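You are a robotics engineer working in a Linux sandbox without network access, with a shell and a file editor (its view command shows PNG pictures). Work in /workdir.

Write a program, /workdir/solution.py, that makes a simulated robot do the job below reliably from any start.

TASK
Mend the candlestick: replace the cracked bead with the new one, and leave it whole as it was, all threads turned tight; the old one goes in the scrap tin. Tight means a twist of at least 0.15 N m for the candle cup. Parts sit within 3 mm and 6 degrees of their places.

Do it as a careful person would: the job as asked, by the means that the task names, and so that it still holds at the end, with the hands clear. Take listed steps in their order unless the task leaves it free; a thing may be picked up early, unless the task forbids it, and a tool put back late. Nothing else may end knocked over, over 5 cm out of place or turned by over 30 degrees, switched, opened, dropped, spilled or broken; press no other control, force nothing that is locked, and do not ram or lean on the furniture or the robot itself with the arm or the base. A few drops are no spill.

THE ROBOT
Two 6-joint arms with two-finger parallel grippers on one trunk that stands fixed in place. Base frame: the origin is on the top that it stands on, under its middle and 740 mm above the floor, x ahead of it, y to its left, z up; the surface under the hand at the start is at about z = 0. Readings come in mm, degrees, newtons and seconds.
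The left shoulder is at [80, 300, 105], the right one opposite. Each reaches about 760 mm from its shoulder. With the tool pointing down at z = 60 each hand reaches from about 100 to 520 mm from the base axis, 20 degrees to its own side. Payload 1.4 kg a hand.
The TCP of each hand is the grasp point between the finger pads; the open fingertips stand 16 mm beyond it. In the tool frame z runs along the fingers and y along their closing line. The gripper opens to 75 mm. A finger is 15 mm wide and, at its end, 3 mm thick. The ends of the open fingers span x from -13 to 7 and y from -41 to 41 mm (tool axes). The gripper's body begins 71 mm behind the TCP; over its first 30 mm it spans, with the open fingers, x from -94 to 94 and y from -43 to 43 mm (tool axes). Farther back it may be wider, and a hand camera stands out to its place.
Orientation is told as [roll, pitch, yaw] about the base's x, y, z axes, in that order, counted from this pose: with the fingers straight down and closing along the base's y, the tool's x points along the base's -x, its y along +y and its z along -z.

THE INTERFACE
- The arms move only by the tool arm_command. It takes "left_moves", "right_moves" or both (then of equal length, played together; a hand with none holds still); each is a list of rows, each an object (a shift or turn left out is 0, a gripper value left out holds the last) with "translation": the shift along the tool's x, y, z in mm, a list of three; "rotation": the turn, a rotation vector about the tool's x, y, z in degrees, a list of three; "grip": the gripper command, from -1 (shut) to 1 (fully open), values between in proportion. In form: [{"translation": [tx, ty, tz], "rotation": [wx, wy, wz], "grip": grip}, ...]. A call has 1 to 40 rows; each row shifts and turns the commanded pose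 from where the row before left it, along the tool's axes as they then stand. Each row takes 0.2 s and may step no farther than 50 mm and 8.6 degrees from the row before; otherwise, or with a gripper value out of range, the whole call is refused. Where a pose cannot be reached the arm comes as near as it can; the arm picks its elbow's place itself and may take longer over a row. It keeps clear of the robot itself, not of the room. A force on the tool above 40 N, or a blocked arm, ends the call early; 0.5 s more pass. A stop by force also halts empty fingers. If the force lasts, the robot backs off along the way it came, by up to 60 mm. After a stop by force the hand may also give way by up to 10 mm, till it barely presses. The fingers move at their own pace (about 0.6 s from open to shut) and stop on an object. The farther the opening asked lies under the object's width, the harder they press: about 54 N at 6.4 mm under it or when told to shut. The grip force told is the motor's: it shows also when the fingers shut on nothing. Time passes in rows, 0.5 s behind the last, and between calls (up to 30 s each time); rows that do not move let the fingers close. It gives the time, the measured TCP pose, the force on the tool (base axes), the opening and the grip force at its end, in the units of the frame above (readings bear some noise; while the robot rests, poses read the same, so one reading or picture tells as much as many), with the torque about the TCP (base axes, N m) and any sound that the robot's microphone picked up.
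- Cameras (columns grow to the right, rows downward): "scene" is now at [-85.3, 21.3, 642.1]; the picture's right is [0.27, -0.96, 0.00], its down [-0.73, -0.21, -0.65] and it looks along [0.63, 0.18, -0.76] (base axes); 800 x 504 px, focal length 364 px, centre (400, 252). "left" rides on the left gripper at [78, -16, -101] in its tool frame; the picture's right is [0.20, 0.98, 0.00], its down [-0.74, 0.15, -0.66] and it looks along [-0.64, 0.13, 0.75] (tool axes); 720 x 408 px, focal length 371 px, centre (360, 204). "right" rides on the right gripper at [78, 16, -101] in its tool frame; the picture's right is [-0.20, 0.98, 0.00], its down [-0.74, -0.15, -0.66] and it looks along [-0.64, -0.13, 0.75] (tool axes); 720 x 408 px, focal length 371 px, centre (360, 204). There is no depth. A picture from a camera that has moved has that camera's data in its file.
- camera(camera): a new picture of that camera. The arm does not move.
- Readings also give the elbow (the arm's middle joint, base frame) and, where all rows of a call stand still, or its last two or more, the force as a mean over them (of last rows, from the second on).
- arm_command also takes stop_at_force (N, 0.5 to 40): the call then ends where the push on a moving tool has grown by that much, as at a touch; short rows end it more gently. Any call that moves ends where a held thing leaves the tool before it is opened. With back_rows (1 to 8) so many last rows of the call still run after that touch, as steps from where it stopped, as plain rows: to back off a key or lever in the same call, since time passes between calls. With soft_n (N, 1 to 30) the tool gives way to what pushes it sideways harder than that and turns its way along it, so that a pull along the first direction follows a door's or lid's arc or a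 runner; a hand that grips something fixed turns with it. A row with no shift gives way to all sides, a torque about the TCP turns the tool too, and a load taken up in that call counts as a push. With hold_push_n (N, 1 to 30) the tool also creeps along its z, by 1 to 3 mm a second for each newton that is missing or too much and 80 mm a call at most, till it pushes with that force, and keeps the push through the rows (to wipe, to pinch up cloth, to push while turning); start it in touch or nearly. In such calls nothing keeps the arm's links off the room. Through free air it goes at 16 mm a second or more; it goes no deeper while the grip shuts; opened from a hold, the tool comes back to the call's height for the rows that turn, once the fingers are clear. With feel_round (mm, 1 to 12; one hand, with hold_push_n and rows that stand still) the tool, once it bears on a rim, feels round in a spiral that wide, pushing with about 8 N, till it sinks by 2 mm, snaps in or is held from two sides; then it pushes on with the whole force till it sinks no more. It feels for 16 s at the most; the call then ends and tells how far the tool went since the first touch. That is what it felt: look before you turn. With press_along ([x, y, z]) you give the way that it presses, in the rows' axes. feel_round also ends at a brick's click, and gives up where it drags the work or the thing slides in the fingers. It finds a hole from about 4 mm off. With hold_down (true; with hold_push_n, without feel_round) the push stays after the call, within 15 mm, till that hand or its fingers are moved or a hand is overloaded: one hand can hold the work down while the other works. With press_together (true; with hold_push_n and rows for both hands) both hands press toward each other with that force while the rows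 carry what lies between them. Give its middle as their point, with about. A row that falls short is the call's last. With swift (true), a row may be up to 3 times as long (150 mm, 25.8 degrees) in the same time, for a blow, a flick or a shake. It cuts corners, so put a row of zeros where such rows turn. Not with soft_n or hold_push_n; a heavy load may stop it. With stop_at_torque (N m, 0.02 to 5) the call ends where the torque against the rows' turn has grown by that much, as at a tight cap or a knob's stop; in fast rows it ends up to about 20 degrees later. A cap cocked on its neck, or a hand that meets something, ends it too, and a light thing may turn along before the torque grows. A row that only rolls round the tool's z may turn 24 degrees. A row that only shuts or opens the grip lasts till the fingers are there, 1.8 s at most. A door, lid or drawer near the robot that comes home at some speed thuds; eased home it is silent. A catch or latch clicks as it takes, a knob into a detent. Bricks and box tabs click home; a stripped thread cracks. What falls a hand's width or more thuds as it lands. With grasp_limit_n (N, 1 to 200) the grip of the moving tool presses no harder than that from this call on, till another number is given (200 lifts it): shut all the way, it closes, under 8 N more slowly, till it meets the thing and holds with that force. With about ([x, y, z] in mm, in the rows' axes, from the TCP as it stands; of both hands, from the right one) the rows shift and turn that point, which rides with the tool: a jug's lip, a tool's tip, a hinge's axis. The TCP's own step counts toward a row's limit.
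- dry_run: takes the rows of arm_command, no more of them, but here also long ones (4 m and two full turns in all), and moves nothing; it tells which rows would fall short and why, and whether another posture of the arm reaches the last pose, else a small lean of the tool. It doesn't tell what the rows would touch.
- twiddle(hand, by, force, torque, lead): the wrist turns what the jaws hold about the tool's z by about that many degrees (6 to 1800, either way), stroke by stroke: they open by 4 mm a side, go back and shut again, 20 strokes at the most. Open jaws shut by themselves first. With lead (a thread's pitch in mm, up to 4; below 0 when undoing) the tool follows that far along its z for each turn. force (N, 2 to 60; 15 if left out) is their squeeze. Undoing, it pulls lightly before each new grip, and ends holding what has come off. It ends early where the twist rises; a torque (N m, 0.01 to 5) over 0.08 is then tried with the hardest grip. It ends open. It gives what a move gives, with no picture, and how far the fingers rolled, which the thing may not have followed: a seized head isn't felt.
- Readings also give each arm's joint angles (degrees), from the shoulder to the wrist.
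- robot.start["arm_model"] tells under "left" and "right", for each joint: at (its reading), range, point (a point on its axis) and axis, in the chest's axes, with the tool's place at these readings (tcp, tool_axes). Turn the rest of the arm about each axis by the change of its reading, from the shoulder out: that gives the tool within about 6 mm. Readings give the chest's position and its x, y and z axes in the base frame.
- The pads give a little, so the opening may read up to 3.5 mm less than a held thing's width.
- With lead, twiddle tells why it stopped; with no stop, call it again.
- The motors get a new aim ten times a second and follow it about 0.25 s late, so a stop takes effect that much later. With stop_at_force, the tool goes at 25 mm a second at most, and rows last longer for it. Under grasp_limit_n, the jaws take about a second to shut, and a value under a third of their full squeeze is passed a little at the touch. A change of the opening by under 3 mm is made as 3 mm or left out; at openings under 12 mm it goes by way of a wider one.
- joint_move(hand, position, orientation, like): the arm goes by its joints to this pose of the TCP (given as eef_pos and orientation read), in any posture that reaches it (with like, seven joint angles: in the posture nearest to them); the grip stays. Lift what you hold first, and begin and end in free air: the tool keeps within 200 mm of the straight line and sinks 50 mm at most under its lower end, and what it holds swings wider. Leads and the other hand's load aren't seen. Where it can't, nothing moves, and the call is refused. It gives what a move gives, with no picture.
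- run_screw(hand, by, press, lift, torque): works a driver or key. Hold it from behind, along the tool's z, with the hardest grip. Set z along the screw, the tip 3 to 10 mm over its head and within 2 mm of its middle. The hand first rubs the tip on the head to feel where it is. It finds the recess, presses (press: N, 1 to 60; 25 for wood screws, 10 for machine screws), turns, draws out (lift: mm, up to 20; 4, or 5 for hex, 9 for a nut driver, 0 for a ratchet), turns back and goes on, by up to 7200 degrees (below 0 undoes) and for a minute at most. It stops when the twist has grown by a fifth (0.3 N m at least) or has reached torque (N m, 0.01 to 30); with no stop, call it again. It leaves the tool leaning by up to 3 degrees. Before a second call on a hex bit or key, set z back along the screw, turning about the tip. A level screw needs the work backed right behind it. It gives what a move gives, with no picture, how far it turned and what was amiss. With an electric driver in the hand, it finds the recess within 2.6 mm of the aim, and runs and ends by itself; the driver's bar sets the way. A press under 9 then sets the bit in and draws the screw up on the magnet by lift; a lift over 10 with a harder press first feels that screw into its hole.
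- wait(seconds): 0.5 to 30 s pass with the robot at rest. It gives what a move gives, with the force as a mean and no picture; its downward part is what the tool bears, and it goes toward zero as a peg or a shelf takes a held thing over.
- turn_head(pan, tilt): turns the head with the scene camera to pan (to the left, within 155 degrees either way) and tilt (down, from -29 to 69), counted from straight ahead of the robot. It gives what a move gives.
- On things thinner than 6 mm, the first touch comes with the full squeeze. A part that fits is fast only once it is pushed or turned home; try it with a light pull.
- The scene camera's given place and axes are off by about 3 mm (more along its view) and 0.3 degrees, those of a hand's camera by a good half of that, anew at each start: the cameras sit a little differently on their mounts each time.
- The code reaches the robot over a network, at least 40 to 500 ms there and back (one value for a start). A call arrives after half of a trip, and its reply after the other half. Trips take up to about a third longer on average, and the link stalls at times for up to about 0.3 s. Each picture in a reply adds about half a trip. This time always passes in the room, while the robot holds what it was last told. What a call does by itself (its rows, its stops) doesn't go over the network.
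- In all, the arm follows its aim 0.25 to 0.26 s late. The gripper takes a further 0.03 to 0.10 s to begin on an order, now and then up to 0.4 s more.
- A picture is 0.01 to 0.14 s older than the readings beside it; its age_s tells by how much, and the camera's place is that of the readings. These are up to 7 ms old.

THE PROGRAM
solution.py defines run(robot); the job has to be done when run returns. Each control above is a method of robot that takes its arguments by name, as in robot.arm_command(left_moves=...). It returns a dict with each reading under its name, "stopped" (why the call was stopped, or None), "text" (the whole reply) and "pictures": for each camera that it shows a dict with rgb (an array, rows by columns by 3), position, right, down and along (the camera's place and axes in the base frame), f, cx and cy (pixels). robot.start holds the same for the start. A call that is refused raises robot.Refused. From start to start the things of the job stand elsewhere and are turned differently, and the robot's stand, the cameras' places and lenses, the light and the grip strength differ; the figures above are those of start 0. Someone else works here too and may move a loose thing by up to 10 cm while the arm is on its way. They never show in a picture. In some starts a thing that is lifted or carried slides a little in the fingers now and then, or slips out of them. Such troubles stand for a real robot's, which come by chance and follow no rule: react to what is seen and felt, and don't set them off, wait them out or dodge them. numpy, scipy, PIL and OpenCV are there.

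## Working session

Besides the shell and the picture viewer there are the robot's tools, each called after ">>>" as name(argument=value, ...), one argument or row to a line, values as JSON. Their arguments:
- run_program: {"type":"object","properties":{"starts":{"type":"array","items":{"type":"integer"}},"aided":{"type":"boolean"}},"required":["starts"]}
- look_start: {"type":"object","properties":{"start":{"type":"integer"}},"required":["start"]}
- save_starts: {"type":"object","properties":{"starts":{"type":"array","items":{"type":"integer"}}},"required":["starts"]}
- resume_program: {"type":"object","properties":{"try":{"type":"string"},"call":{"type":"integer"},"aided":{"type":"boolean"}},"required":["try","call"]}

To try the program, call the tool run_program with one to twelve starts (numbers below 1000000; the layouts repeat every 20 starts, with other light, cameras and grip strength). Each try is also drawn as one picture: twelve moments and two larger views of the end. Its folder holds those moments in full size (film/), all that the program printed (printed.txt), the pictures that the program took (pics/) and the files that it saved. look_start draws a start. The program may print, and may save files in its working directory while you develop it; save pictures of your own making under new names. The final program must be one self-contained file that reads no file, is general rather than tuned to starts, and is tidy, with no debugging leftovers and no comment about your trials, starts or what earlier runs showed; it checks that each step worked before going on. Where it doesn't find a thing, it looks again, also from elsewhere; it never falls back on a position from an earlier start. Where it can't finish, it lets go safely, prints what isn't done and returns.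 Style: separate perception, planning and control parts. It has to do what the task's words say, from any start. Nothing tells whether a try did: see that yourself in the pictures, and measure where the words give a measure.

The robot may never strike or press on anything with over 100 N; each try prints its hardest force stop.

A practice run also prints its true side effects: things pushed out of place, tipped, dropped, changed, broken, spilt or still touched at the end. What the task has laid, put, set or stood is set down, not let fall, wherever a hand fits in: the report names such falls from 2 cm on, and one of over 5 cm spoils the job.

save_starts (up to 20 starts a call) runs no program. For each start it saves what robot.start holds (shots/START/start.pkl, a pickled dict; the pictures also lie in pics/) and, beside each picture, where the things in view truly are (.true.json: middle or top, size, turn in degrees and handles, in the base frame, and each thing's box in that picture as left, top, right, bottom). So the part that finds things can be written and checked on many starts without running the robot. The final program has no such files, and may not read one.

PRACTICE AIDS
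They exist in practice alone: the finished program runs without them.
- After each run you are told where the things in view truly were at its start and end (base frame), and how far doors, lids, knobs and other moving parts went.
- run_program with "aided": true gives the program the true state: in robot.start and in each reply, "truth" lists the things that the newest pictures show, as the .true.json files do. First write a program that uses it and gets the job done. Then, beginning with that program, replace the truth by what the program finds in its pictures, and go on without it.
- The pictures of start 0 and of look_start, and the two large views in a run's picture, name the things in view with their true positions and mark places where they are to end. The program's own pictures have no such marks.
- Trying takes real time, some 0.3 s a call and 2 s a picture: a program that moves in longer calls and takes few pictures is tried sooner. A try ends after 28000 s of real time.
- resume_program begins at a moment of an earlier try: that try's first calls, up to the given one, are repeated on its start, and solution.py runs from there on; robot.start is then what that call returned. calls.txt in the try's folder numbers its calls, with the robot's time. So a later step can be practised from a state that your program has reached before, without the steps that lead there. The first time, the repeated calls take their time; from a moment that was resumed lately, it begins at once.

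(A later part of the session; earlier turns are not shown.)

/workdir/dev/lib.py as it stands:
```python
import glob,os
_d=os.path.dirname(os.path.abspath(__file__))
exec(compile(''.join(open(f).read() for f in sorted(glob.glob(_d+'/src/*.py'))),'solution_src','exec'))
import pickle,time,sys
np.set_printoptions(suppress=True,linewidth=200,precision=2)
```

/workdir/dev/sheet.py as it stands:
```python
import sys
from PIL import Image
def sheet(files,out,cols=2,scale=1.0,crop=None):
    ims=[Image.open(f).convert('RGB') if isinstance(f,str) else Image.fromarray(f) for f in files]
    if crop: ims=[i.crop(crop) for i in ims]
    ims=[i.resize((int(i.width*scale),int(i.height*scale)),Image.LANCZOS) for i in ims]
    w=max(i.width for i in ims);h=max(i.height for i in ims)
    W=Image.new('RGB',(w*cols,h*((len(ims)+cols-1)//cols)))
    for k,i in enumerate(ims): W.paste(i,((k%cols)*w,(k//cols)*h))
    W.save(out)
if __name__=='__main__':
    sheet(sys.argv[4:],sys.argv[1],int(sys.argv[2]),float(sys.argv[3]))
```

```bash
cd /workdir; awk '/^\[3[4-9][0-9] /{p=1} /^\[5[0-9][0-9] /{p=0} p' runs/044_start36/log.txt | cut -c1-200 | head -110
```

```text
[340 706s] take_from_table upper collar
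   lying upper collar tilt 0 h 0 (0.5s) #[74, 75] 0.51 at [507.4 317.6  -2.6] d [-2.1 -0.1  0.5] | silver collar err [-9.6 -0.4 -2.6] t0 y-58.0
   confirm_part #[76] 0.50 at [507.5 317.2  -2.2] d [ 0.1 -0.4  0.4] | silver collar err [-9.5 -0.8 -2.2] t0 y-58.0
   width -1.1000000000000014
[356 732s] thread_on left upper collar
   find_rod #[77] 0.43 at [374.2 106.4   1.3] d [0.  0.  0.1] | candlestick foot err [-6.8  1.4  1.3] t0 y-92.0
   find_rod #[78] 0.45 at [374.2 106.4   1.7] d [0.  0.  0.5] | candlestick foot err [-6.8  1.4  1.7] t0 y-92.0
   find_in_jaws #[78] 0.35 at [373.1 106.2 180.3] d [ 0.1 -0.1  0.6] | silver collar err [-5.9  2.2  1.3] t1 y-92.0
   find_in_jaws #[77] 0.25 at [372.5 105.  181.1] d [-0.6 -1.3  0.9] | silver collar err [-6.5  1.   2.1] t1 y-92.0
   offset [-1.4 -0.8  8.6] ('true', ([-2., -1.]), np.float64(9.0), 1) hold [-3.6 -0.7  9. ]
[363 747s] _feel_for_hole left  upper collar
   feel [-2.5  1.7 -8.2] goal [-0.  0.] [0.1, -1.5, 1.5] (([-2.,  1., -9.]), 1, 1)
   passes 0 [-2.9  1.  -8.2]
   find_rod #[79] 0.48 at [373.8 105.8  -3.3] d [ 0.   0.  -4.5] | candlestick foot err [-7.2  0.8 -3.3] t0 y-92.0
   find_rod #[80] 0.50 at [373.8 105.8  -3.3] d [ 0.   0.  -4.5] | candlestick foot err [-7.2  0.8 -3.3] t0 y-92.0
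   find_in_jaws #[80] 0.31 at [374.1 106.5 160.1] d [-0.3  0.2  0.8] | silver collar err [-6.9  1.5  1.1] t1 y-92.0
   find_in_jaws #[79] 0.25 at [374.7 107.8 159.1] d [ 0.6  1.4 -1. ] | silver collar err [-6.3  2.9  0.1] t1 y-92.0
   offset [ 0.6  1.4 -6.5] ('true', ([0., 0.]), np.float64(-11.0), 1) hold [-6.9  0.1  4.9]
   confirm_stick #[81] 0.33 at [373.8 105.6   1.3] d [-0.4 -0.8  0.1] | candlestick foot err [-7.2  0.6  1.3] t0 y-92.0
[372 763s] take_from_table red bead
   lying red bead tilt 0 h 0 (0.5s) #[82] 0.59 at [134.2 -22.    0.5] d [  1.2 -15.1  -6.9] | jasper bead err [-8.8 -9.   0.5] t0 y-137.0
   confirm_part #[83] 0.42 at [138.2 -20.6   2.9] d [4.  1.3 2.4] | jasper bead err [-4.8 -7.6  2.9] t0 y-137.0
   !! 380 778.1 stopped in row 1 (left hand): the held thing left the tool None twist 0.05 w 15.4 75.0 yaw -76.4
SLIP [] [141.1, -24.9, 31.5] []
Trouble: stopped in row 1 (left hand): the held thing left the tool.
[380 778s] recover
   locate_stick #[84, 85] 0.34 at [374.  105.1   2.5] d [ 0.2 -0.5  2.5] | candlestick foot err [-7.   0.1  2.5] t0 y-92.0
[387 797s] take_from_table red bead
   lying red bead tilt 0 h 0 (0.7s) #[86] 0.57 at [131.8 -18.2   0. ] d [-6.5  2.4 -2.8] | jasper bead err [-10.2  -9.2   0. ] t0 y-140.0
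   confirm_part #[87] 0.41 at [137.1 -16.5   2.2] d [5.3 1.8 2.1] | jasper bead err [-4.9 -7.5  2.2] t0 y-140.0
   !! 395 813.9 stopped in row 1 (left hand): the held thing left the tool None twist -0.05 w 15.0 75.0 yaw -76.7
SLIP [] [138.5, -20.3, 30.3] []
Trouble: stopped in row 1 (left hand): the held thing left the tool.
[395 814s] recover
   locate_stick #[88, 89] 0.34 at [374.1 104.8   2.3] d [ 0.2 -0.3  2.3] | candlestick foot err [-6.9 -0.2  2.3] t0 y-92.0
[402 832s] take_from_table red bead
   lying red bead tilt 0 h 0 (0.7s) #[90] 0.57 at [131.2 -12.8  -0.5] d [-5.9  3.6 -2.6] | jasper bead err [-9.8 -8.8 -0.5] t0 y-150.0
   confirm_part #[91] 0.42 at [135.5 -11.4   3.4] d [4.3 1.5 3.9] | jasper bead err [-5.5 -7.4  3.4] t0 y-150.0
Trouble: the jaws missed the red bead.
[410 850s] recover
   locate_stick #[92, 93] 0.34 at [373.8 104.9   2.5] d [-0.3  0.2  2.5] | candlestick foot err [-7.2 -0.1  2.5] t0 y-92.0
[417 868s] take_from_table red bead
   lying red bead tilt 0 h 0 (0.6s) #[94] 0.56 at [129.1  -8.   -0.5] d [-6.4  3.4 -3.9] | jasper bead err [ -9.9 -10.   -0.5] t0 y-143.0
   confirm_part #[95] 0.42 at [133.8  -6.4   3. ] d [4.7 1.6 3.5] | jasper bead err [-5.2 -8.4  3. ] t0 y-143.0
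Trouble: the jaws missed the red bead.
[425 886s] recover
   locate_stick #[96, 97] 0.34 at [374.1 104.9   2.2] d [0.3 0.  2.2] | candlestick foot err [-6.9 -0.1  2.2] t0 y-92.0
[432 904s] take_from_table red bead
   lying red bead tilt 0 h 0 (0.5s) #[98] 0.57 at [128.3  -4.4   0.5] d [-5.5  2.  -2.5] | jasper bead err [-9.7 -8.4  0.5] t0 y-138.0
   confirm_part #[99] 0.42 at [132.6  -2.9   3.2] d [4.3 1.5 2.8] | jasper bead err [-5.4 -6.9  3.2] t0 y-138.0
   !! 440 921.1 stopped in row 1 (left hand): the held thing left the tool None twist -0.01 w 17.3 75.0 yaw -76.7
SLIP [] [134.0, -7.6, 31.4] []
Trouble: stopped in row 1 (left hand): the held thing left the tool.
[440 921s] recover
   locate_stick #[100, 101] 0.33 at [373.8 105.1   2.8] d [-0.3  0.2  2.8] | candlestick foot err [-7.2  0.1  2.8] t0 y-92.0
[447 940s] take_from_table red bead
   lying red bead tilt 0 h 0 (0.8s) #[102] 0.55 at [127.4  -2.6  -0.5] d [-5.2  0.3 -3.7] | jasper bead err [-9.6 -9.6 -0.5] t0 y-138.0
   confirm_part #[103] 0.42 at [131.6  -1.2   2.8] d [4.3 1.4 3.2] | jasper bead err [-5.4 -8.2  2.8] t0 y-138.0
   !! 455 956.8 stopped in row 1 (left hand): the held thing left the tool None twist -0.03 w 15.2 75.0 yaw -77.1
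SLIP [] [133.0, -6.3, 31.3] []
Trouble: stopped in row 1 (left hand): the held thing left the tool.
[455 957s] recover
   locate_stick #[104, 105] 0.34 at [373.8 104.9   2.7] d [ 0.  -0.2  2.7] | candlestick foot err [-7.2 -0.1  2.7] t0 y-92.0
[462 975s] take_from_table red bead
   lying red bead tilt 0 h 0 (0.7s) #[106] 0.58 at [127.1  -0.4  -0. ] d [-4.6  0.8 -2.8] | jasper bead err [-8.9 -9.4 -0. ] t0 y-136.0
   confirm_part #[107] 0.41 at [131.2   0.9   3.1] d [4.2 1.4 3.1] | jasper bead err [-4.8 -8.1  3.1] t0 y-136.0
Trouble: the jaws missed the red bead.
[470 993s] recover
   locate_stick #[108, 109] 0.34 at [374.1 104.8   2.2] d [ 0.3 -0.2  2.2] | candlestick foot err [-6.9 -0.2  2.2] t0 y-92.0
[477 1011s] take_from_table red bead
   lying red bead tilt 0 h 0 (0.7s) #[110] 0.55 at [125.7   3.1   0. ] d [-5.5  2.1 -3. ] | jasper bead err [-9.3 -8.9  0. ] t0 y-140.0
   confirm_part #[111] 0.38 at [127.7   3.2   0.5] d [2.  0.1 0.5] | jasper bead err [-7.3 -8.8  0.5] t0 y-140.0
   width -1.0
[487 1031s] thread_on left red bead
   find_rod #[112] 0.42 at [374.1 105.9   1.4] d [ 0.   0.  -0.8] | candlestick foot err [-6.9  0.9  1.4] t0 y-92.0
   find_rod #[113] 0.49 at [374.1 105.9   1.3] d [ 0.   0.  -0.9] | candlestick foot err [-6.9  0.9  1.3] t0 y-92.0
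   find_in_jaws #[113] 0.73 at [365.1 110.3 186. ] d [-8.2  5.   5.8] | jasper bead err [-5.9  2.2  2. ] t1 y-78.0
   find_in_jaws #[112] 0.77 at [364.6 109.3 185.9] d [-0.4 -1.  -0.1] | jasper bead err [-6.3  1.2  1.9] t1 y-78.0
   offset [-9.2  3.9 14.7] ('true', ([-10.,   3.]), np.float64(14.0), 1) hold [ 3.  -0.5 -2.7]
   find_rod #[114] 0.41 at [374.  105.8   3.8] d [0.  0.  1.6] | candlestick foot err [-7.   0.8  3.8] t0 y-92.0
   find_rod #[115] 0.49 at [374.  105.8   1.3] d [ 0.   0.  -0.9] | candlestick foot err [-7.   0.8  1.3] t0 y-92.0
   find_in_jaws #[115] 0.78 at [371.5 107.1 179.3] d [-0.   0.  -0.7] | jasper bead err [-6.4  1.1  1.3] t1 y-79.0
   find_in_jaws #[114] 0.76 at [371.3 106.7 178.7] d [-0.2 -0.5 -0.6] | jasper bead err [-6.6  0.6  0.7] t1 y-79.0
   offset [-2.7  1.1  8. ] ('true', ([-3.,  1.]), np.float64(8.0), 1) hold [ 2.9 -0.8 -2.8]
```

```bash
cd /workdir; cat dev/src/30_outlines.py dev/src/40_things.py
```

```text
# ======================================================================================
# Perception, part 2: fitting the outline of a turned shape to the edges in pictures.
# ======================================================================================


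def outline(profile, eye, spacing=1.5):
    """The edges that an eye sees of a turned shape: points and directions, in the shape's frame."""
    profile = profile[np.r_[True, np.linalg.norm(np.diff(profile, axis=0), axis=1) > 1e-6]]
    steps = np.diff(profile, axis=0)
    normals = unit(steps)[:, ::-1] * (1, -1)
    distance, bearing = np.hypot(eye[0], eye[1]), np.arctan2(eye[1], eye[0])
    # A band between two corners faces the eye where  across * cos(angle from the eye) > rise.
    across = normals[:, 0] * distance
    rise = normals[:, 0] * profile[:-1, 0] + normals[:, 1] * (profile[:-1, 1] - eye[2])
    rows = []                                     # radius, height, angle, and the edge's direction
    for n, (radius, height) in enumerate(profile):
        angles = np.linspace(-np.pi, np.pi, int(2 * np.pi * radius / spacing), endpoint=False)
        bands = slice(max(n - 1, 0), n + 1)
        facing = across[bands, None] * np.cos(angles) > rise[bands, None]
        sharp = len(facing) == 1 or normals[n - 1] @ normals[n] < 0.72
        rows += [(radius, height, angle, 0, 1, 0) for angle in angles[facing.any(0) & (sharp | ~facing.all(0))]]
    for n in np.flatnonzero(np.abs(rise) < across):
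        count = max(1, round(np.linalg.norm(steps[n]) / spacing))
        rows += [(*(profile[n] + steps[n] * (k + 0.5) / count), side * np.arccos(rise[n] / across[n]),
                  steps[n, 0], 0, steps[n, 1]) for k in range(count) for side in (-1, 1)]
    radius, height, angle, outward, around, upward = np.array(rows).T
    c, s = np.cos(angle + bearing), np.sin(angle + bearing)
    points = np.c_[radius * c, radius * s, height]
    directions = unit(np.c_[outward * c - around * s, outward * s + around * c, upward])
    way = points[:, None] + unit(eye - points)[:, None] * np.geomspace(1.5, 120, 36)[:, None]
    reach = np.interp(way[..., 2], profile[:, 1] + 1e-6 * np.arange(len(profile)), profile[:, 0], 0, 0)
    seen = np.all(np.hypot(way[..., 0], way[..., 1]) > reach - 0.4, axis=1)
    return points[seen], directions[seen]


class Edges:
    """The colour edges of one view, at several sharpnesses.

    Nothing can be seen in the hidden pixels; those that are taken show something else than what is sought.
    """

    def __init__(self, view, hidden=None, taken=False):
        self.view, self.taken = view, taken
        self.hidden = np.zeros(view.rgb.shape[:2], bool) if hidden is None else hidden
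        self.tensors = {}

    def _tensor(self, blur):
        """For each pixel xx, xy and yy of the colour's slope, scaled to about 1 on the crest of an edge."""
        if blur not in self.tensors:
            colour = cv2.GaussianBlur(self.view.rgb.astype(np.float32), (0, 0), blur)
            grey = colour.mean(axis=2, keepdims=True)
            x, y = (cv2.Sobel(colour - 0.6 * grey, cv2.CV_32F, n, 1 - n, ksize=1) * np.hypot(blur, 1.0)
                    / (grey + 0.25 * grey.mean()) for n in (1, 0))
            tensor = np.dstack([(x * x).sum(2), (x * y).sum(2), (y * y).sum(2)])
            strength = tensor[..., 0] + tensor[..., 2]
            strength = (strength + cv2.dilate(strength, np.ones((2 * round(blur) + 1,) * 2))) / 2
            tensor /= (strength + 0.05 * np.sqrt(strength) + 0.03 ** 2)[..., None]
            tensor[self.hidden | self.taken] = 0
            self.tensors[blur] = tensor
        return self.tensors[blur]

    def sees(self, points):
        pixels = np.float32(self.view.project(points))[None]
        return cv2.remap(np.uint8(~self.hidden), pixels, None, cv2.INTER_NEAREST)[0] > 0

    def support(self, points, directions, shifts, blur):
        """For each shift of the edge points, how well each lies on an edge that runs its way."""
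        along = unit(np.einsum("nij,nj->ni", pixel_slopes(self.view, points), directions)).astype(np.float32)
        local = (np.float32(apply(inverse(self.view.pose), points).T)
                 + np.float32(shifts @ self.view.pose[:3, :3])[..., None])
        flat = self.view.focal * local[:, :2] / np.maximum(local[:, 2:], 1)
        columns, rows = (np.float32(flat[:, n] + self.view.centre[n]) for n in (0, 1))
        xx, xy, yy = np.moveaxis(cv2.remap(self._tensor(blur), columns, rows, cv2.INTER_LINEAR), 2, 0)
        lengthwise = xx * along[:, 0] ** 2 + 2 * xy * along[:, 0] * along[:, 1] + yy * along[:, 1] ** 2
        return xx + yy - 2 * lengthwise


def outline_support(profile, pose, edges, shifts, blur_mm):
    """Mean support of what the views see of a shape's outline, for each of its shifts."""
    total, count = np.zeros(len(shifts)), 0
    for view_edges in edges:
        eye = apply(inverse(pose), view_edges.view.origin)
        points, directions = outline(profile, eye, max(1.2, blur_mm))
        pixels = blur_mm * view_edges.view.focal / np.linalg.norm(eye)
        blur = 0.8 * 1.6 ** np.clip(round(np.log(pixels / 0.8) / np.log(1.6)), 0, 4)
        total += view_edges.support(apply(pose, points), directions @ pose[:3, :3].T, shifts, blur).sum(axis=1)
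        count += len(points) * max(view_edges.sees(apply(pose, points)).mean(), 0.3)
    return total / count


def fit_outline(profile, pose, edges, reach, axes=None, finest=0.2, trust=0.0):
    """The pose of a shape that fits the views best, and how well (0 to 1).

    It is sought within reach (mm along the given axes, or else its own). A fit that lies more than
    a few millimetres from the given pose has to be better by the share trust.
    """
    spans, axes = np.array(reach, float), pose[:3, :3] if axes is None else axes
    step, best = max(0.5, 2 * finest), np.zeros(3)
    while np.prod(2 * (spans // step) + 1) > 4000:
        step *= 1.15
    ranges = [np.arange(-(span // step), span // step + 1) * step for span in spans]
    while True:
        offsets = np.array(list(itertools.product(*ranges)))
        scores = outline_support(profile, pose, edges, offsets @ axes.T, 0.7 * step)
        nearness = np.exp(-np.sum((best + offsets) ** 2, axis=1) / 50)
        winner = np.argmax(scores * (1 + trust * nearness))
        pose, best = shifted(pose, axes @ offsets[winner]), best + offsets[winner]
        if step <= finest:
            return pose, scores[winner]
        step /= 2
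        ranges = [[k * step for k in range(-3, 4) if abs(at + k * step) <= span] for at, span in zip(best, spans)]


def sight(profile, pose, edges, reach):
    """Like fit_outline in one view: reach is across it, along it and up."""
    return fit_outline(profile, pose, [edges], reach, rot(2, heading_of(pose[:3, 3] - edges.view.origin) - 90))


def fit_box(box, near, edges, reach=15):
    """The box set near this place, and turned, so that its rim lies on the edges in the view."""
    corners = np.array([(1, 1, 2), (-1, 1, 2), (-1, -1, 2), (1, -1, 2)]) * box.size / 2
    sides = np.roll(corners, 1, axis=0) - corners
    rim = np.vstack([corners + sides * share for share in np.linspace(0.1, 0.9, 15)])
    steps = np.arange(-reach, reach + 1, 1.5)
    places = at_height(near, 0) + np.array(list(itertools.product(steps, steps, [0])))
    headings = np.arange(0, 180, 3)
    scores = np.array([edges.support(rim @ turn, np.tile(unit(sides), (15, 1)) @ turn, places, 0.8).mean(axis=1)
                       for turn in (rot(2, -heading) for heading in headings)])
    heading, place = np.unravel_index(scores.argmax(), scores.shape)
    return replace(box, place=places[place], heading=headings[heading])
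# ======================================================================================
# Perception, part 3: finding things on the table.
# ======================================================================================

LEAFLET_HALF_SIZE = np.array([235.0, 170.0])
WORK_AREA = [np.array([x, y, 0.0]) for x in range(110, 480, 90) for y in range(-160, 320, 90)]


def covered_by(view, spheres):
    """Mask of the pixels that these spheres (rows of x, y, z, radius) cover."""
    mask = np.zeros(view.rgb.shape[:2], np.uint8)
    depths = apply(inverse(view.pose), spheres[:, :3])[:, 2]
    for pixel, depth, radius in zip(view.project(spheres[:, :3]), depths, spheres[:, 3]):
        if depth > radius + 45:
            cv2.circle(mask, tuple(int(n) for n in pixel), int(1.2 * view.focal * radius / depth), 1, -1)
    return mask > 0


def finger_mask(view):
    """Mask of what is as dark as the fingers, with its edges."""
    level = cv2.GaussianBlur(view.rgb.max(axis=2), (0, 0), 0.8)
    dark = np.uint8(level < 0.3 * np.percentile(level, 80))
    return cv2.dilate(cv2.morphologyEx(dark, cv2.MORPH_OPEN, np.ones((5, 5))), np.ones((7, 7))) > 0


def silhouettes(view, poses):
    """Mask of the parts that have these poses, with their edges."""
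    mask = np.zeros(view.rgb.shape[:2], np.uint8)
    for part, pose in poses.items():
        rings = apply(pose, [radius * ahead(angle) + z * UP for radius, z in part.flank for angle in range(0, 360, 20)])
        if apply(inverse(view.pose), rings)[:, 2].min() > 30:
            cv2.fillConvexPoly(mask, cv2.convexHull(np.int32(view.project(rings))), 1)
    return cv2.dilate(mask, np.ones((7, 7))) > 0


def search_outline(profile, edges, places, reach):
    """The best fit of an upright shape within reach (mm) of any of these places."""
    fits = [fit_outline(profile, make_pose(place), edges, (reach, reach, 0), finest=1.5) for place in places]
    return max(fits, key=lambda fit: fit[1])


def find_rod(profile, stick, edges):
    """The candlestick's place where the sights of two level views to its upper end cross.

    Its height is that which the second view gives it.
    """
    eyes, level = np.array([one.view.origin for one in edges]) * (1, 1, 0), stick[2]
    for reach in (15, 4):
        fits = [sight(upper_end(profile), make_pose(at_height(stick, level)), one, (reach, 0, 4.5)) for one in edges]
        places = np.array([pose[:3, 3] for pose, _ in fits])
        stick = at_height(crossing(eyes, places * (1, 1, 0) - eyes), places[1, 2])
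    return stick, min(score for _, score in fits)


def find_in_jaws(part, pose, own_view, side_view):
    """The pose of a held part by a view from the side, and by the hand's own view for its place across."""
    own, side = (Edges(view, finger_mask(view)) for view in (own_view, side_view))
    pose, score = fit_outline(part.profile, pose, [side], (13, 0, 9), trust=0.5)
    own_pose, own_score = sight(part.profile, pose, own, (3, 0, 3))
    places = np.array([own_pose[:3, 3], pose[:3, 3]]) * (1, 1, 0)
    eyes = np.array([own_view.origin, side_view.origin]) * (1, 1, 0)
    return shifted(pose, (crossing(eyes, places - eyes) - places[1]) / 2), (score + own_score) / 2


def find_lying(part, middle, edges, floor):
    """The pose of a part near this place, whichever way it lies, and how well it fits the views.

    Each view is fitted by itself; the place is where their lines of sight cross. With one view, the part is
    taken to lie on the given level.
    """
    def fit(attitude, reach, finest):
        guess = middle
        if len(edges) == 1:
            guess = edges[0].view.on_level(edges[0].view.project(middle), floor + part.depth(attitude[0]))
        poses, scores = zip(*(fit_outline(part.profile, part.posed(guess, *attitude), [one], (reach, reach, 0),
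                                          one.view.pose[:3, :3], finest) for one in edges))
        darkness = np.mean([bore_darkness(part, pose, one.view) for pose, one in zip(poses, edges)])
        merit = np.mean(scores) * (1 + 0.1 * (attitude[0] == 0)) + 0.1 * darkness
        middles = np.array([part.middle(pose) for pose in poses])
        return merit, np.mean(scores), crossing(eyes, middles - eyes) if len(edges) == 2 else middles[0], attitude

    eyes = np.array([one.view.origin for one in edges])
    resting = [(tilt, heading) for tilt in part.rests for heading in (range(0, 360, 20) if tilt % 180 else [0])]
    for reach, finest in ((18, 1), (7, 0.5)):
        fits = sorted((fit(attitude, reach, finest) for attitude in resting), key=lambda one: -one[0])
        _, score, middle, attitude = fits[0]
        resting = [(0, 0)] + [one[3] for one in fits[:10]]
    for step in (10, 5) if attitude[0] % 180 else ():
        near = itertools.product(*(angle + np.array([-step, 0, step]) for angle in attitude))
        _, score, middle, attitude = max((fit(one, 6, 0.5) for one in near), key=lambda one: one[0])
    plausible = (abs(middle[2] - floor - part.depth(attitude[0])) < 16
                 and all(colour_at(one.view, middle) == part.colour for one in edges))
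    return part.posed(middle, *attitude), score * plausible


def bore_darkness(part, pose, view):
    """How much darker than its surroundings (0 to 1) the view is where it should look into the bore."""
    facing = unit(view.origin - pose[:3, 3]) @ pose[:3, 2]
    ring = [radius * ahead(angle) for radius in (1, 7) for angle in range(0, 360, 45)]
    pixels = np.float32(view.project(apply(pose, ring + part.height * (facing > 0) * UP)))
    inner, outer = cv2.remap(view.rgb, pixels.reshape(2, 8, 2), None, cv2.INTER_LINEAR).max(axis=2).mean(axis=1)
    return np.clip(1 - (inner + 1) / (outer + 1), 0, 1) * (abs(facing) > 0.2)


def bare_rod_support(edges, seat, length):
    """How well the view shows both edges of the bare rod, over this length above a place on it."""
    sideways = ahead(heading_of(seat - edges.view.origin) + 90)
    axis = seat + np.arange(2, length - 1.5, 0.5)[:, None] * UP
    shifts = np.arange(-2, 2.1, 0.25)[:, None] * sideways
    supports = [edges.support(axis + side * ROD_RADIUS * sideways, np.tile(UP, (len(axis), 1)), shifts, 0.8)
                for side in (-0.95, 0.95)]
    return np.mean(supports, axis=2).min(axis=0).max()


def sits_on_rod(part, seat, edges):
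    """Whether the views show this part at this place, rather than bare rod (which the cup's flutes mimic)."""
    _, support = fit_outline(part.profile, make_pose(seat), edges, (1, 1, 3), finest=0.5)
    if part is not CUP:
        support -= np.mean([bare_rod_support(one, seat, part.height) for one in edges])
    return support > 0.15


def colour_mask(view, colour):
    red, green, blue = np.moveaxis(cv2.GaussianBlur(view.rgb, (0, 0), 1).astype(np.float32), 2, 0)
    mask = red > 2.2 * green + 8 if colour == "red" else green > 1.15 * np.maximum(red, blue) + 6
    return cv2.morphologyEx(mask.astype(np.uint8), cv2.MORPH_CLOSE, np.ones((5, 5), np.uint8))


def colour_at(view, point):
    """The colour of a part with its middle at this point."""
    disc = cv2.circle(np.zeros(view.rgb.shape[:2], np.uint8), np.int32(view.project(point)).tolist(),
                      round(10 * view.focal / np.linalg.norm(point - view.origin)), 1, -1)
    return next((colour for colour in ("green", "red")
                 if np.sum(colour_mask(view, colour) * disc) > 0.4 * disc.sum()), "silver")


def shows_tin(edges, place):
    """Whether the red of the tin reaches all round this place, as far as that can be seen."""
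    rows, columns = np.nonzero(colour_mask(edges.view, "red"))
    pixels = np.c_[columns, rows]
    pixels = pixels[np.linalg.norm((edges.view.on_level(pixels, 15) - place)[:, :2], axis=1) < 95]
    ring = np.array([at_height(place + 32 * ahead(angle), z) for angle in range(0, 360, 15) for z in (4, 28)])
    seen = edges.view.project(ring[edges.sees(ring)])
    if len(pixels) < 1000 or len(seen) < 10:
        return False
    hull = cv2.convexHull(np.float32(pixels))
    return np.mean([cv2.pointPolygonTest(hull, pixel, False) > 0 for pixel in seen]) > 0.9


def coloured_blobs(view, colour, height, leaflet):
    """Places and areas (square mm) of the red or green patches, taken to lie at this height."""
    blobs = []
    for contour in cv2.findContours(colour_mask(view, colour), cv2.RETR_EXTERNAL, cv2.CHAIN_APPROX_SIMPLE)[0]:
        pixels = cv2.convexHull(contour)[:, 0]
        moments = cv2.moments(np.float32(view.on_level(pixels, height)[:, :2]))
        if moments["m00"] > 100 and view.shows(pixels).all():
            place = np.array([moments["m10"], moments["m01"], 0]) / moments["m00"] + height * UP
            if np.linalg.norm(place) < 800 and not behind_leaflet(view.origin, place, leaflet):
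                blobs.append((at_height(place, 0), moments["m00"]))
    return sorted(blobs, key=lambda blob: -blob[1])


def behind_leaflet(eye, point, leaflet):
    first, last = apply(inverse(leaflet), [eye, point])
    if not first[2] < 0 < last[2]:
        return False
    return np.all(np.abs(first + (last - first) * first[2] / (first[2] - last[2]))[:2] < LEAFLET_HALF_SIZE)


def find_tin(edges, leaflet):
    """The tin, if the view shows all of it."""
    for place, area in coloured_blobs(edges.view, "red", 15, leaflet):
        round_it = np.array([place + 70 * ahead(angle) for angle in range(0, 360, 20)])
        if 7500 < area < 16000 and edges.sees(round_it).all():
            return fit_box(TIN, place, edges)
    return None


def find_green_beads(view, leaflet, least_area=350):
    """Places of the green beads; the cracked one shows less green than the new one does."""
    return [place for place, area in coloured_blobs(view, "green", 18, leaflet) if least_area < area < 4000]


def wood_mask(view):
    """Mask of what has the colour that most of the table before the robot has."""
    colour = np.log(cv2.GaussianBlur(view.rgb, (0, 0), 1.5) + 4.0)
    warmth, greenness = colour[..., 0] - colour[..., 2], colour[..., 1] - colour[..., ::2].mean(axis=2)
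    places = view.on_level(np.indices(view.size).T, 0)
    middle = np.linalg.norm(places - (200, 0, 0), axis=2) < 200
    return ((np.abs(warmth - np.median(warmth[middle]) - 0.1) < 0.32)
            & (np.abs(greenness - np.median(greenness[middle])) < 0.1))


def changed_places(before, edges, boxes):
    """Where something small lies that an earlier view from the same pose lacks, on the wood or the boxes."""
    view = edges.view
    first, last = (np.log(cv2.GaussianBlur(np.float32(one.rgb), (0, 0), 1) + 12) for one in (before, view))
    change = np.uint8(np.clip(128 + 200 * (last - first), 0, 255))
    change = cv2.absdiff(change, cv2.medianBlur(change, 35)).max(axis=2) / 200
    places = view.on_level(np.indices(view.size).T, 12)
    ground = ndimage.binary_erosion(wood_mask(before), iterations=3)
    ground |= np.min([box.outside(places) for box in boxes], axis=0) < 25
    ground &= ~edges.hidden & (np.linalg.norm(places, axis=2) < 850)
    boldness = cv2.GaussianBlur(np.maximum(change - 0.05, 0) * ground, (0, 0), 4)
    peaks = (boldness == cv2.dilate(boldness, np.ones((19, 19)))) & (boldness > 0.008)
    return list(places[peaks][np.argsort(-boldness[peaks])])


class Tabletop:
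    """Where the bare wood of the table has been seen."""

    CELL, CORNER, CELLS = 5.0, np.array([-100.0, -700.0]), (160, 280)

    def __init__(self):
        self.bare = np.zeros(self.CELLS, bool)
        self.points = np.dstack([*(np.indices(self.CELLS) * self.CELL + self.CORNER[:, None, None]),
                                 np.zeros(self.CELLS)])

    def add(self, view):
        self.bare |= cv2.remap(np.uint8(wood_mask(view)), np.float32(view.project(self.points)), None,
                               cv2.INTER_NEAREST) > 0

    def left_edge(self):
        """How far to the left the table has been seen to reach; there it meets the wall."""
        strip = (self.points[:, 0, 0] > 380) & (self.points[:, 0, 0] < 600)
        return max(self.points[0, self.bare[strip].mean(axis=0) > 0.5, 1], default=0)

    def are_bare(self, places, radius):
        """For each place, whether the wood has been seen all round it."""
        disc = cv2.getStructuringElement(cv2.MORPH_ELLIPSE, (2 * round(radius / self.CELL) + 1,) * 2)
        share = cv2.filter2D(np.float32(self.bare), -1, disc / disc.sum(), borderType=cv2.BORDER_CONSTANT)
        return ndimage.map_coordinates(share, ((places[:, :2] - self.CORNER) / self.CELL).T, order=0) > 0.96
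```

```bash
cd /workdir; awk '/^\[2[89][0-9] /{p=1} /^\[5[3-9][0-9] /{p=0} p' runs/044_start35/log.txt | grep -v find_rod | cut -c1-170 | head -120
```

```text
[282 637s] _feel_for_hole left  new bead
   feel [-0.4  2.9 -8.8] goal [-0.  0.] [0.0, -1.9, -0.3] (([ 0.,  1., -9.]), 2, 1)
   passes 0 [-1.   2.7 -8.8]
   find_in_jaws #[58] 0.68 at [169.5   2.7 164.2] d [ 0.  -0.1  0.5] | new bead err [-8.5  2.7  2.2] t1 y168.0
   find_in_jaws #[57] 0.67 at [169.7   2.8 161.8] d [ 0.2  0.1 -2.4] | new bead err [-8.3  2.8 -0.2] t1 y168.0
   offset [ 0.  -0.4 -4.9] ('true', ([ 0., -1.]), np.float64(-8.0), 1) hold [-2.2 -0.   4.7]
   confirm_stick #[59] 0.39 at [168.3   3.1   0.4] d [-1.  -0.5 -2.5] | candlestick foot err [-9.7  2.1  0.4] t0 y-147.0
[291 658s] take_from_table lower collar
   lying lower collar tilt 0 h 0 (0.6s) #[60, 61] 0.51 at [355.3 342.4  -3.3] d [-1.4 -0.8  0.3] | silver collar err [-15.7   1.4  -3.3] t0 y-68.0
   confirm_part #[62] 0.49 at [355.3 342.7  -3.3] d [0.  0.2 0. ] | silver collar err [-15.7   1.7  -3.3] t0 y-68.0
   width -1.1000000000000014
[303 684s] thread_on left lower collar
   find_in_jaws #[64] 0.33 at [168.3   4.4 179.8] d [-0.3  0.8 -0.7] | silver collar err [-6.7  2.3  1.8] t1 y-132.0
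   find_in_jaws #[63] 0.24 at [168.4   4.4 180.1] d [0.1 0.1 0.4] | silver collar err [-6.6  2.4  2.1] t1 y-132.0
   offset [-2.1  1.2  7.3] ('true', ([-3.,  1.]), np.float64(8.0), 1) hold [ 2.6  0.1 10.2]
[313 704s] _feel_for_hole left  lower collar
   feel [ -1.8   2.4 -10.5] goal [-0.  0.] [0.8, -1.2, -0.1] (([  0.,   2., -10.]), 3, 1)
   passes 0 [ -1.2   2.6 -10.5]
   find_in_jaws #[66] 0.22 at [166.5  13.3 161.6] d [-3.6  9.7  3.5] | silver collar err [-11.5  12.3   2.6] t1 y-132.0
   find_in_jaws #[65] 0.20 at [166.7  13.4 163.9] d [0.2 0.1 2.2] | silver collar err [-11.2  12.4   4.9] t1 y-132.0
   offset [-3.8  9.8 -4.3] ('true', ([0., 0.]), np.float64(-11.0), 1) hold [ 4.3  0.1 -2.8]
Trouble: the lower collar did not find the rod.
[317 708s] recover
   locate_stick #[67, 68] 0.40 at [167.1   3.4   5. ] d [-3.3  0.2  5. ] | candlestick foot err [-10.9   2.4   5. ] t0 y-147.0
[324 733s] park left lower collar
   confirm_part #[69] 0.48 at [357.3 341.   -3. ] d [ 0.2 -0.7 -3. ] | silver collar err [-15.7   2.   -3. ] t0 y-54.0
[330 746s] take_from_table lower collar
   lying lower collar tilt 0 h 0 (0.8s) #[70, 71] 0.51 at [358.4 340.9  -3.2] d [ 1.1 -0.1 -0.2] | silver collar err [-14.6   1.9  -3.2] t0 y-54.0
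   confirm_part #[72] 0.51 at [358.5 340.4  -3.4] d [ 0.1 -0.5 -0.1] | silver collar err [-14.5   1.4  -3.4] t0 y-54.0
   width -1.1000000000000014
[344 775s] thread_on left lower collar
   find_in_jaws #[74] 0.35 at [166.8   3.2 184.7] d [-0.2  0.5  1.8] | silver collar err [-7.2  3.2  1.7] t1 y-133.0
   find_in_jaws #[73] 0.23 at [167.5   3.6 181.7] d [ 0.8  0.4 -3. ] | silver collar err [-6.5  3.6 -1.3] t1 y-133.0
   offset [-3.8 -0.4 12.5] ('true', ([-4., -1.]), np.float64(13.0), 1) hold [-3.5  0.4  5.3]
[354 795s] _feel_for_hole left  lower collar
   feel [ -2.   3. -10.] goal [-0.  0.] [-0.1, -0.3, -0.6] (([ -1.,   2., -10.]), 2, 1)
   passes 0 [ -1.4   3.3 -10. ]
   find_in_jaws #[76] 0.22 at [166.6  12.8 160. ] d [-2.9  8.3 -1.6] | silver collar err [-11.4  11.8   2. ] t1 y-133.0
   find_in_jaws #[75] 0.20 at [166.9  13.  162. ] d [0.3 0.2 2. ] | silver collar err [-11.  12.   4.] t1 y-133.0
   offset [ -3.3   9.9 -10.5] ('true', ([0., 0.]), np.float64(-12.0), 1) hold [ 0.8  0.6 -3. ]
Trouble: the lower collar did not find the rod.
[358 800s] recover
   locate_stick #[77, 78] 0.40 at [167.4   3.7   4.7] d [-3.5 -0.2  4.7] | candlestick foot err [-10.6   2.7   4.7] t0 y-147.0
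[365 825s] park left lower collar
   confirm_part #[79] 0.40 at [372.3 342.5  -1.5] d [ 0.3 -1.3 -1.5] | silver collar err [-21.7   1.5  -1.5] t0 y-55.0
[371 839s] take_from_table lower collar
   lying lower collar tilt 0 h 0 (0.7s) #[80, 81] 0.51 at [379.2 342.9  -3.7] d [ 6.9  0.3 -2.2] | silver collar err [-14.8   1.9  -3.7] t0 y-55.0
   confirm_part #[82] 0.51 at [379.2 342.7  -3.7] d [ 0.  -0.1  0. ] | silver collar err [-14.8   1.7  -3.7] t0 y-55.0
   width -1.1000000000000014
[386 869s] thread_on left lower collar
   find_in_jaws #[84] 0.31 at [167.5   3.3 184.8] d [ 0.1 -0.3  2. ] | silver collar err [-7.5  3.2  1.8] t1 y-133.0
   find_in_jaws #[83] 0.21 at [169.9   4.5 181.8] d [ 2.3  1.2 -3. ] | silver collar err [-5.1  4.4 -1.2] t1 y-133.0
   offset [-2.3  0.2 11.3] ('true', ([-3., -1.]), np.float64(13.0), 1) hold [-3.   1.2  6.3]
[393 886s] _feel_for_hole left  lower collar
   feel [ -2.    3.4 -10.1] goal [-0.  0.] [0.4, -0.7, 0.1] (([-1.,  2., -9.]), 2, 1)
   passes 0 [ -1.6   3.5 -10.1]
   find_in_jaws #[86] 0.21 at [167.5  12.7 164. ] d [-3.1  8.7 -0.2] | silver collar err [-10.4  12.7   3. ] t1 y-133.0
   find_in_jaws #[85] 0.18 at [166.3  12.1 165.6] d [-1.2 -0.7  1.6] | silver collar err [-11.7  12.    4.6] t1 y-133.0
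   offset [-2.8  9.2 -6.2] ('true', ([ 0., -1.]), np.float64(-9.0), 1) hold [ 0.4  0.6 -3.1]
Trouble: the lower collar did not find the rod.
[397 890s] recover
   locate_stick #[87, 88] 0.40 at [167.    3.8   5. ] d [-3.8 -0.2  5. ] | candlestick foot err [-11.    2.8   5. ] t0 y-147.0
[404 915s] park left lower collar
   confirm_part #[89] 0.40 at [372.5 341.8  -1.8] d [ 0.5 -2.1 -1.8] | silver collar err [-20.5   0.8  -1.8] t0 y-55.0
[410 929s] take_from_table lower collar
   lying lower collar tilt 0 h 0 (0.9s) #[90, 91] 0.52 at [377.8 343.   -3.6] d [ 5.3  1.2 -1.9] | silver collar err [-15.2   2.   -3.6] t0 y-55.0
   confirm_part #[92] 0.50 at [377.8 342.8  -3.6] d [ 0.  -0.1  0. ] | silver collar err [-15.2   1.8  -3.6] t0 y-55.0
   width -1.1000000000000014
[422 956s] thread_on left lower collar
   find_in_jaws #[94] 0.34 at [165.8   6.  184.1] d [-0.4  1.1  0.3] | silver collar err [-7.2  0.9  2.1] t2 y-135.0
   find_in_jaws #[93] 0.22 at [166.3   6.2 184.2] d [0.4 0.2 0.1] | silver collar err [-6.7  1.2  2.2] t2 y-135.0
   offset [-4.1  3.1 11. ] ('true', ([-5.,  4.]), np.float64(12.0), 2) hold [-0.2  0.2  7.3]
   find_in_jaws #[96] 0.33 at [169.9   5.6 181.6] d [-0.5  1.3 -1.7] | silver collar err [-8.   2.5  1.6] t1 y-135.0
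   find_in_jaws #[95] 0.22 at [169.8   5.5 182.1] d [-0.1 -0.1  0.5] | silver collar err [-8.1  2.5  2.1] t1 y-135.0
   offset [0.  2.8 8.5] ('true', ([0., 2.]), np.float64(10.0), 1) hold [0.6 0.2 6.2]
[435 979s] _feel_for_hole left  lower collar
   feel [ -0.9   4.1 -10.7] goal [-0.  0.] [0.4, -1.1, 0.4] (([  0.,   2., -10.]), 2, 1)
   passes 0 [ -1.3   3.9 -10.7]
   find_in_jaws #[98] 0.18 at [166.3  11.6 161.7] d [-3.2  8.7 -0.8] | silver collar err [-11.7  10.5   2.7] t1 y-135.0
   find_in_jaws #[97] 0.20 at [166.1  11.4 163.7] d [-0.2 -0.1  2. ] | silver collar err [-11.9  10.4   4.7] t1 y-135.0
   offset [-3.1  9.1 -8.8] ('true', ([0., 0.]), np.float64(-11.0), 1) hold [ 4.5  0.1 -2.9]
Trouble: the lower collar did not find the rod.
[439 983s] recover
   locate_stick #[99, 100] 0.40 at [167.2   3.5   5. ] d [-2.7  0.8  5. ] | candlestick foot err [-10.8   2.5   5. ] t0 y-147.0
[446 1008s] park left lower collar
   confirm_part #[101] 0.42 at [357.7 339.3  -1.1] d [ 0.6 -2.4 -1.1] | silver collar err [-20.3   0.3  -1.1] t0 y-58.0
[452 1022s] take_from_table lower collar
   lying lower collar tilt 0 h 0 (0.7s) #[102, 103] 0.51 at [363.5 340.9  -3.4] d [ 5.8  1.6 -2.2] | silver collar err [-14.5   1.9  -3.4] t0 y-58.0
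   confirm_part #[104] 0.50 at [363.6 340.7  -3.5] d [ 0.1 -0.2 -0.1] | silver collar err [-14.4   1.7  -3.5] t0 y-58.0
   width -1.3000000000000007
[467 1052s] thread_on left lower collar
   find_in_jaws #[106] 0.26 at [166.4   6.5 183.8] d [-0.9  2.5  1.5] | silver collar err [-7.6  3.4  1.8] t4 y-142.0
   find_in_jaws #[105] 0.19 at [169.    7.8 183.3] d [ 2.7  1.4 -0.5] | silver collar err [-5.   4.8  1.3] t4 y-142.0
   offset [-3.1  3.4 11.2] ('true', ([-4.,  2.]), np.float64(12.0), 4) hold [-1.3  1.4  4.3]
   find_in_jaws #[108] 0.29 at [170.1   6.6 182.4] d [-0.6  1.8 -1.5] | silver collar err [-7.9  6.6  2.4] t3 y-142.0
   find_in_jaws #[107] 0.18 at [168.1   5.6 180.5] d [-2.  -1.1 -1.9] | silver collar err [-9.9  5.5  0.5] t3 y-142.0
   offset [-0.4  2.6  9.5] ('true', ([ 0., -1.]), np.float64(10.0), 3) hold [-0.7  0.4  2.8]
[480 1074s] _feel_for_hole left  lower collar
   feel [ 0.  -0.7 -1.7] goal [-0.  0.] [0.9, -0.9, 4.1] (([ 1., -4.,  0.]), 3, 0)
   feel [-0.7 -0.  -1.5] goal [-3.   2.3] [1.4, -0.9, 4.7] (([ 1., -4.,  0.]), 2, 0)
   feel [ 2.5 -3.7 -1.8] goal [ 3.  -4.6] [-1.3, 1.8, 1.9] (([ 3., -8.,  0.]), 3, 0)
   feel [-1.4  8.  -8.5] goal [0.6 4.7] [0.2, -1.1, 1.3] (([ 0.,  2., -8.]), 4, 1)
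   passes 3 [-2.   7.8 -8.5]
   find_in_jaws #[110] 0.17 at [166.7  12.6 158.7] d [-2.3  6.2 -1.9] | silver collar err [-11.3  11.6   2.7] t4 y-141.0
   find_in_jaws #[109] 0.21 at [165.5  12.  161.5] d [-1.2 -0.6  2.8] | silver collar err [-12.5  10.9   5.5] t4 y-141.0
   offset [ -3.7   8.6 -11.8] ('true', ([0., 0.]), np.float64(-14.0), 4) hold [ 2.1 -0.3 -3.5]
Trouble: the lower collar did not find the rod.
[487 1082s] recover
   locate_stick #[111, 112] 0.41 at [167.1   3.4   5. ] d [-2.5  0.2  5. ] | candlestick foot err [-10.9   2.4   5. ] t0 y-147.0
[494 1108s] park left lower collar
   confirm_part #[113] 0.36 at [357.3 340.8   0.1] d [ 0.2 -1.   0.1] | silver collar err [-24.7   1.8   0.1] t0 y-64.0
[500 1122s] take_from_table lower collar
   lying lower collar tilt 0 h 0 (0.9s) #[114, 115] 0.53 at [367.8 341.6  -3.8] d [10.4  0.8 -3.9] | silver collar err [-14.2   2.6  -3.8] t0 y-64.0
   confirm_part #[116] 0.52 at [367.8 341.3  -3.8] d [ 0.1 -0.2  0. ] | silver collar err [-14.2   2.3  -3.8] t0 y-64.0
   width -1.5
[514 1150s] thread_on left lower collar
   find_in_jaws #[118] 0.33 at [166.9   3.8 185.3] d [ 0.1 -0.4  2.9] | silver collar err [-7.1  2.7  1.3] t1 y-143.0
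   find_in_jaws #[117] 0.18 at [164.4   2.5 184.4] d [-2.5 -1.2 -0.9] | silver collar err [-9.6  1.5  0.4] t1 y-143.0
   offset [-4.6 -0.6 12.7] ('true', ([-4.,  0.]), np.float64(14.0), 1) hold [-5.1 -1.3  6. ]
   find_in_jaws #[120] 0.34 at [170.2   5.2 182.1] d [-0.6  1.8 -2.5] | silver collar err [-9.7  2.2  2.1] t1 y-142.0
```

```bash
cd /workdir; cat dev/t45.py; cat dev/rec.py; cat dev/py; ls runs/044_start35/pics | sed -n 60,70p
```

```text
from rec import *
run=sys.argv[1]; ns=list(map(int,sys.argv[2:])); REC,files=load(run); ims=[]
for n in ns:
    fs=[f for f in REC['fits'] if f['views'][0][0]==n]
    e=edges_of(files,fs[-1]['views'][0])
    last={f['who']:f for f in fs}
    ims.append(overlay(e,[(f['profile'],f['pose'],(255,255,0) if 'jaws' in w else (0,255,255)) for w,f in last.items()],(apply(fs[-1]['pose'],[0,0,fs[-1]['profile'][-1,1]-15]),130,130),3))
cv2.imwrite('/tmp/o.png',np.vstack([np.hstack((ims+[ims[0]*0]*4)[i:i+4]) for i in range(0,len(ims),4)])[...,::-1])
from lib import *
from sheet import sheet
from PIL import Image
def load(run):
    d=f'../runs/{run}'; REC=pickle.load(open(d+'/log.pkl','rb'))
    files=sorted([f for f in glob.glob(d+'/pics/*.png') if not os.path.basename(f).startswith('000_')],key=lambda f:int(os.path.basename(f).split('_')[0]))
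    return REC,files
def edges_of(files,v):
    n,pose,f,c,mask,truth=v; rgb=np.array(Image.open(files[n-1]).convert('RGB'))
    view=View(dict(rgb=rgb,f=f,cx=c[0]+.5,cy=c[1]+.5),pose); view.truth=truth; view.n=n
    return Edges(view,np.unpackbits(mask)[:rgb.shape[0]*rgb.shape[1]].reshape(rgb.shape[:2])>0)
def overlay(e,shapes,crop=None,zoom=1):
    im=e.view.rgb.copy(); im[e.hidden]=(im[e.hidden]*0.8+[0,0,40]).astype(np.uint8)
    im=cv2.resize(im,None,fx=zoom,fy=zoom,interpolation=cv2.INTER_CUBIC)
    for prof,P,col in shapes:
        pts,_=outline(prof,apply(inverse(P),e.view.origin),2.0)
        for p in (e.view.project(apply(P,pts))+.5)*zoom-.5:
            if np.abs(p).max()<5000: cv2.circle(im,tuple(int(round(x)) for x in p),0 if zoom<2 else 1,col,-1)
    if crop:
        c,w,h=crop; x,y=(e.view.project(c)*zoom).astype(int); im=cv2.copyMakeBorder(im,999,999,999,999,cv2.BORDER_CONSTANT)[y+999-h*zoom//2:y+999+h*zoom//2,x+999-w*zoom//2:x+999+w*zoom//2].copy()
    cv2.putText(im,str(e.view.n),(3,14),0,.5,(255,255,0)); return im
#!/bin/bash
cd /workdir/dev; PYTHONPATH=.:$PYTHONPATH python "$@"
074_scene.png
076_scene.json
076_scene.png
080_scene.json
080_scene.png
082_scene.json
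082_scene.png
084_right.json
084_right.png
092_left.json
092_left.png
```

```bash
cd /workdir; dev/py t45.py 044_start35 63 64 65 66 107 108 109 110
```

```text
(no output)
```

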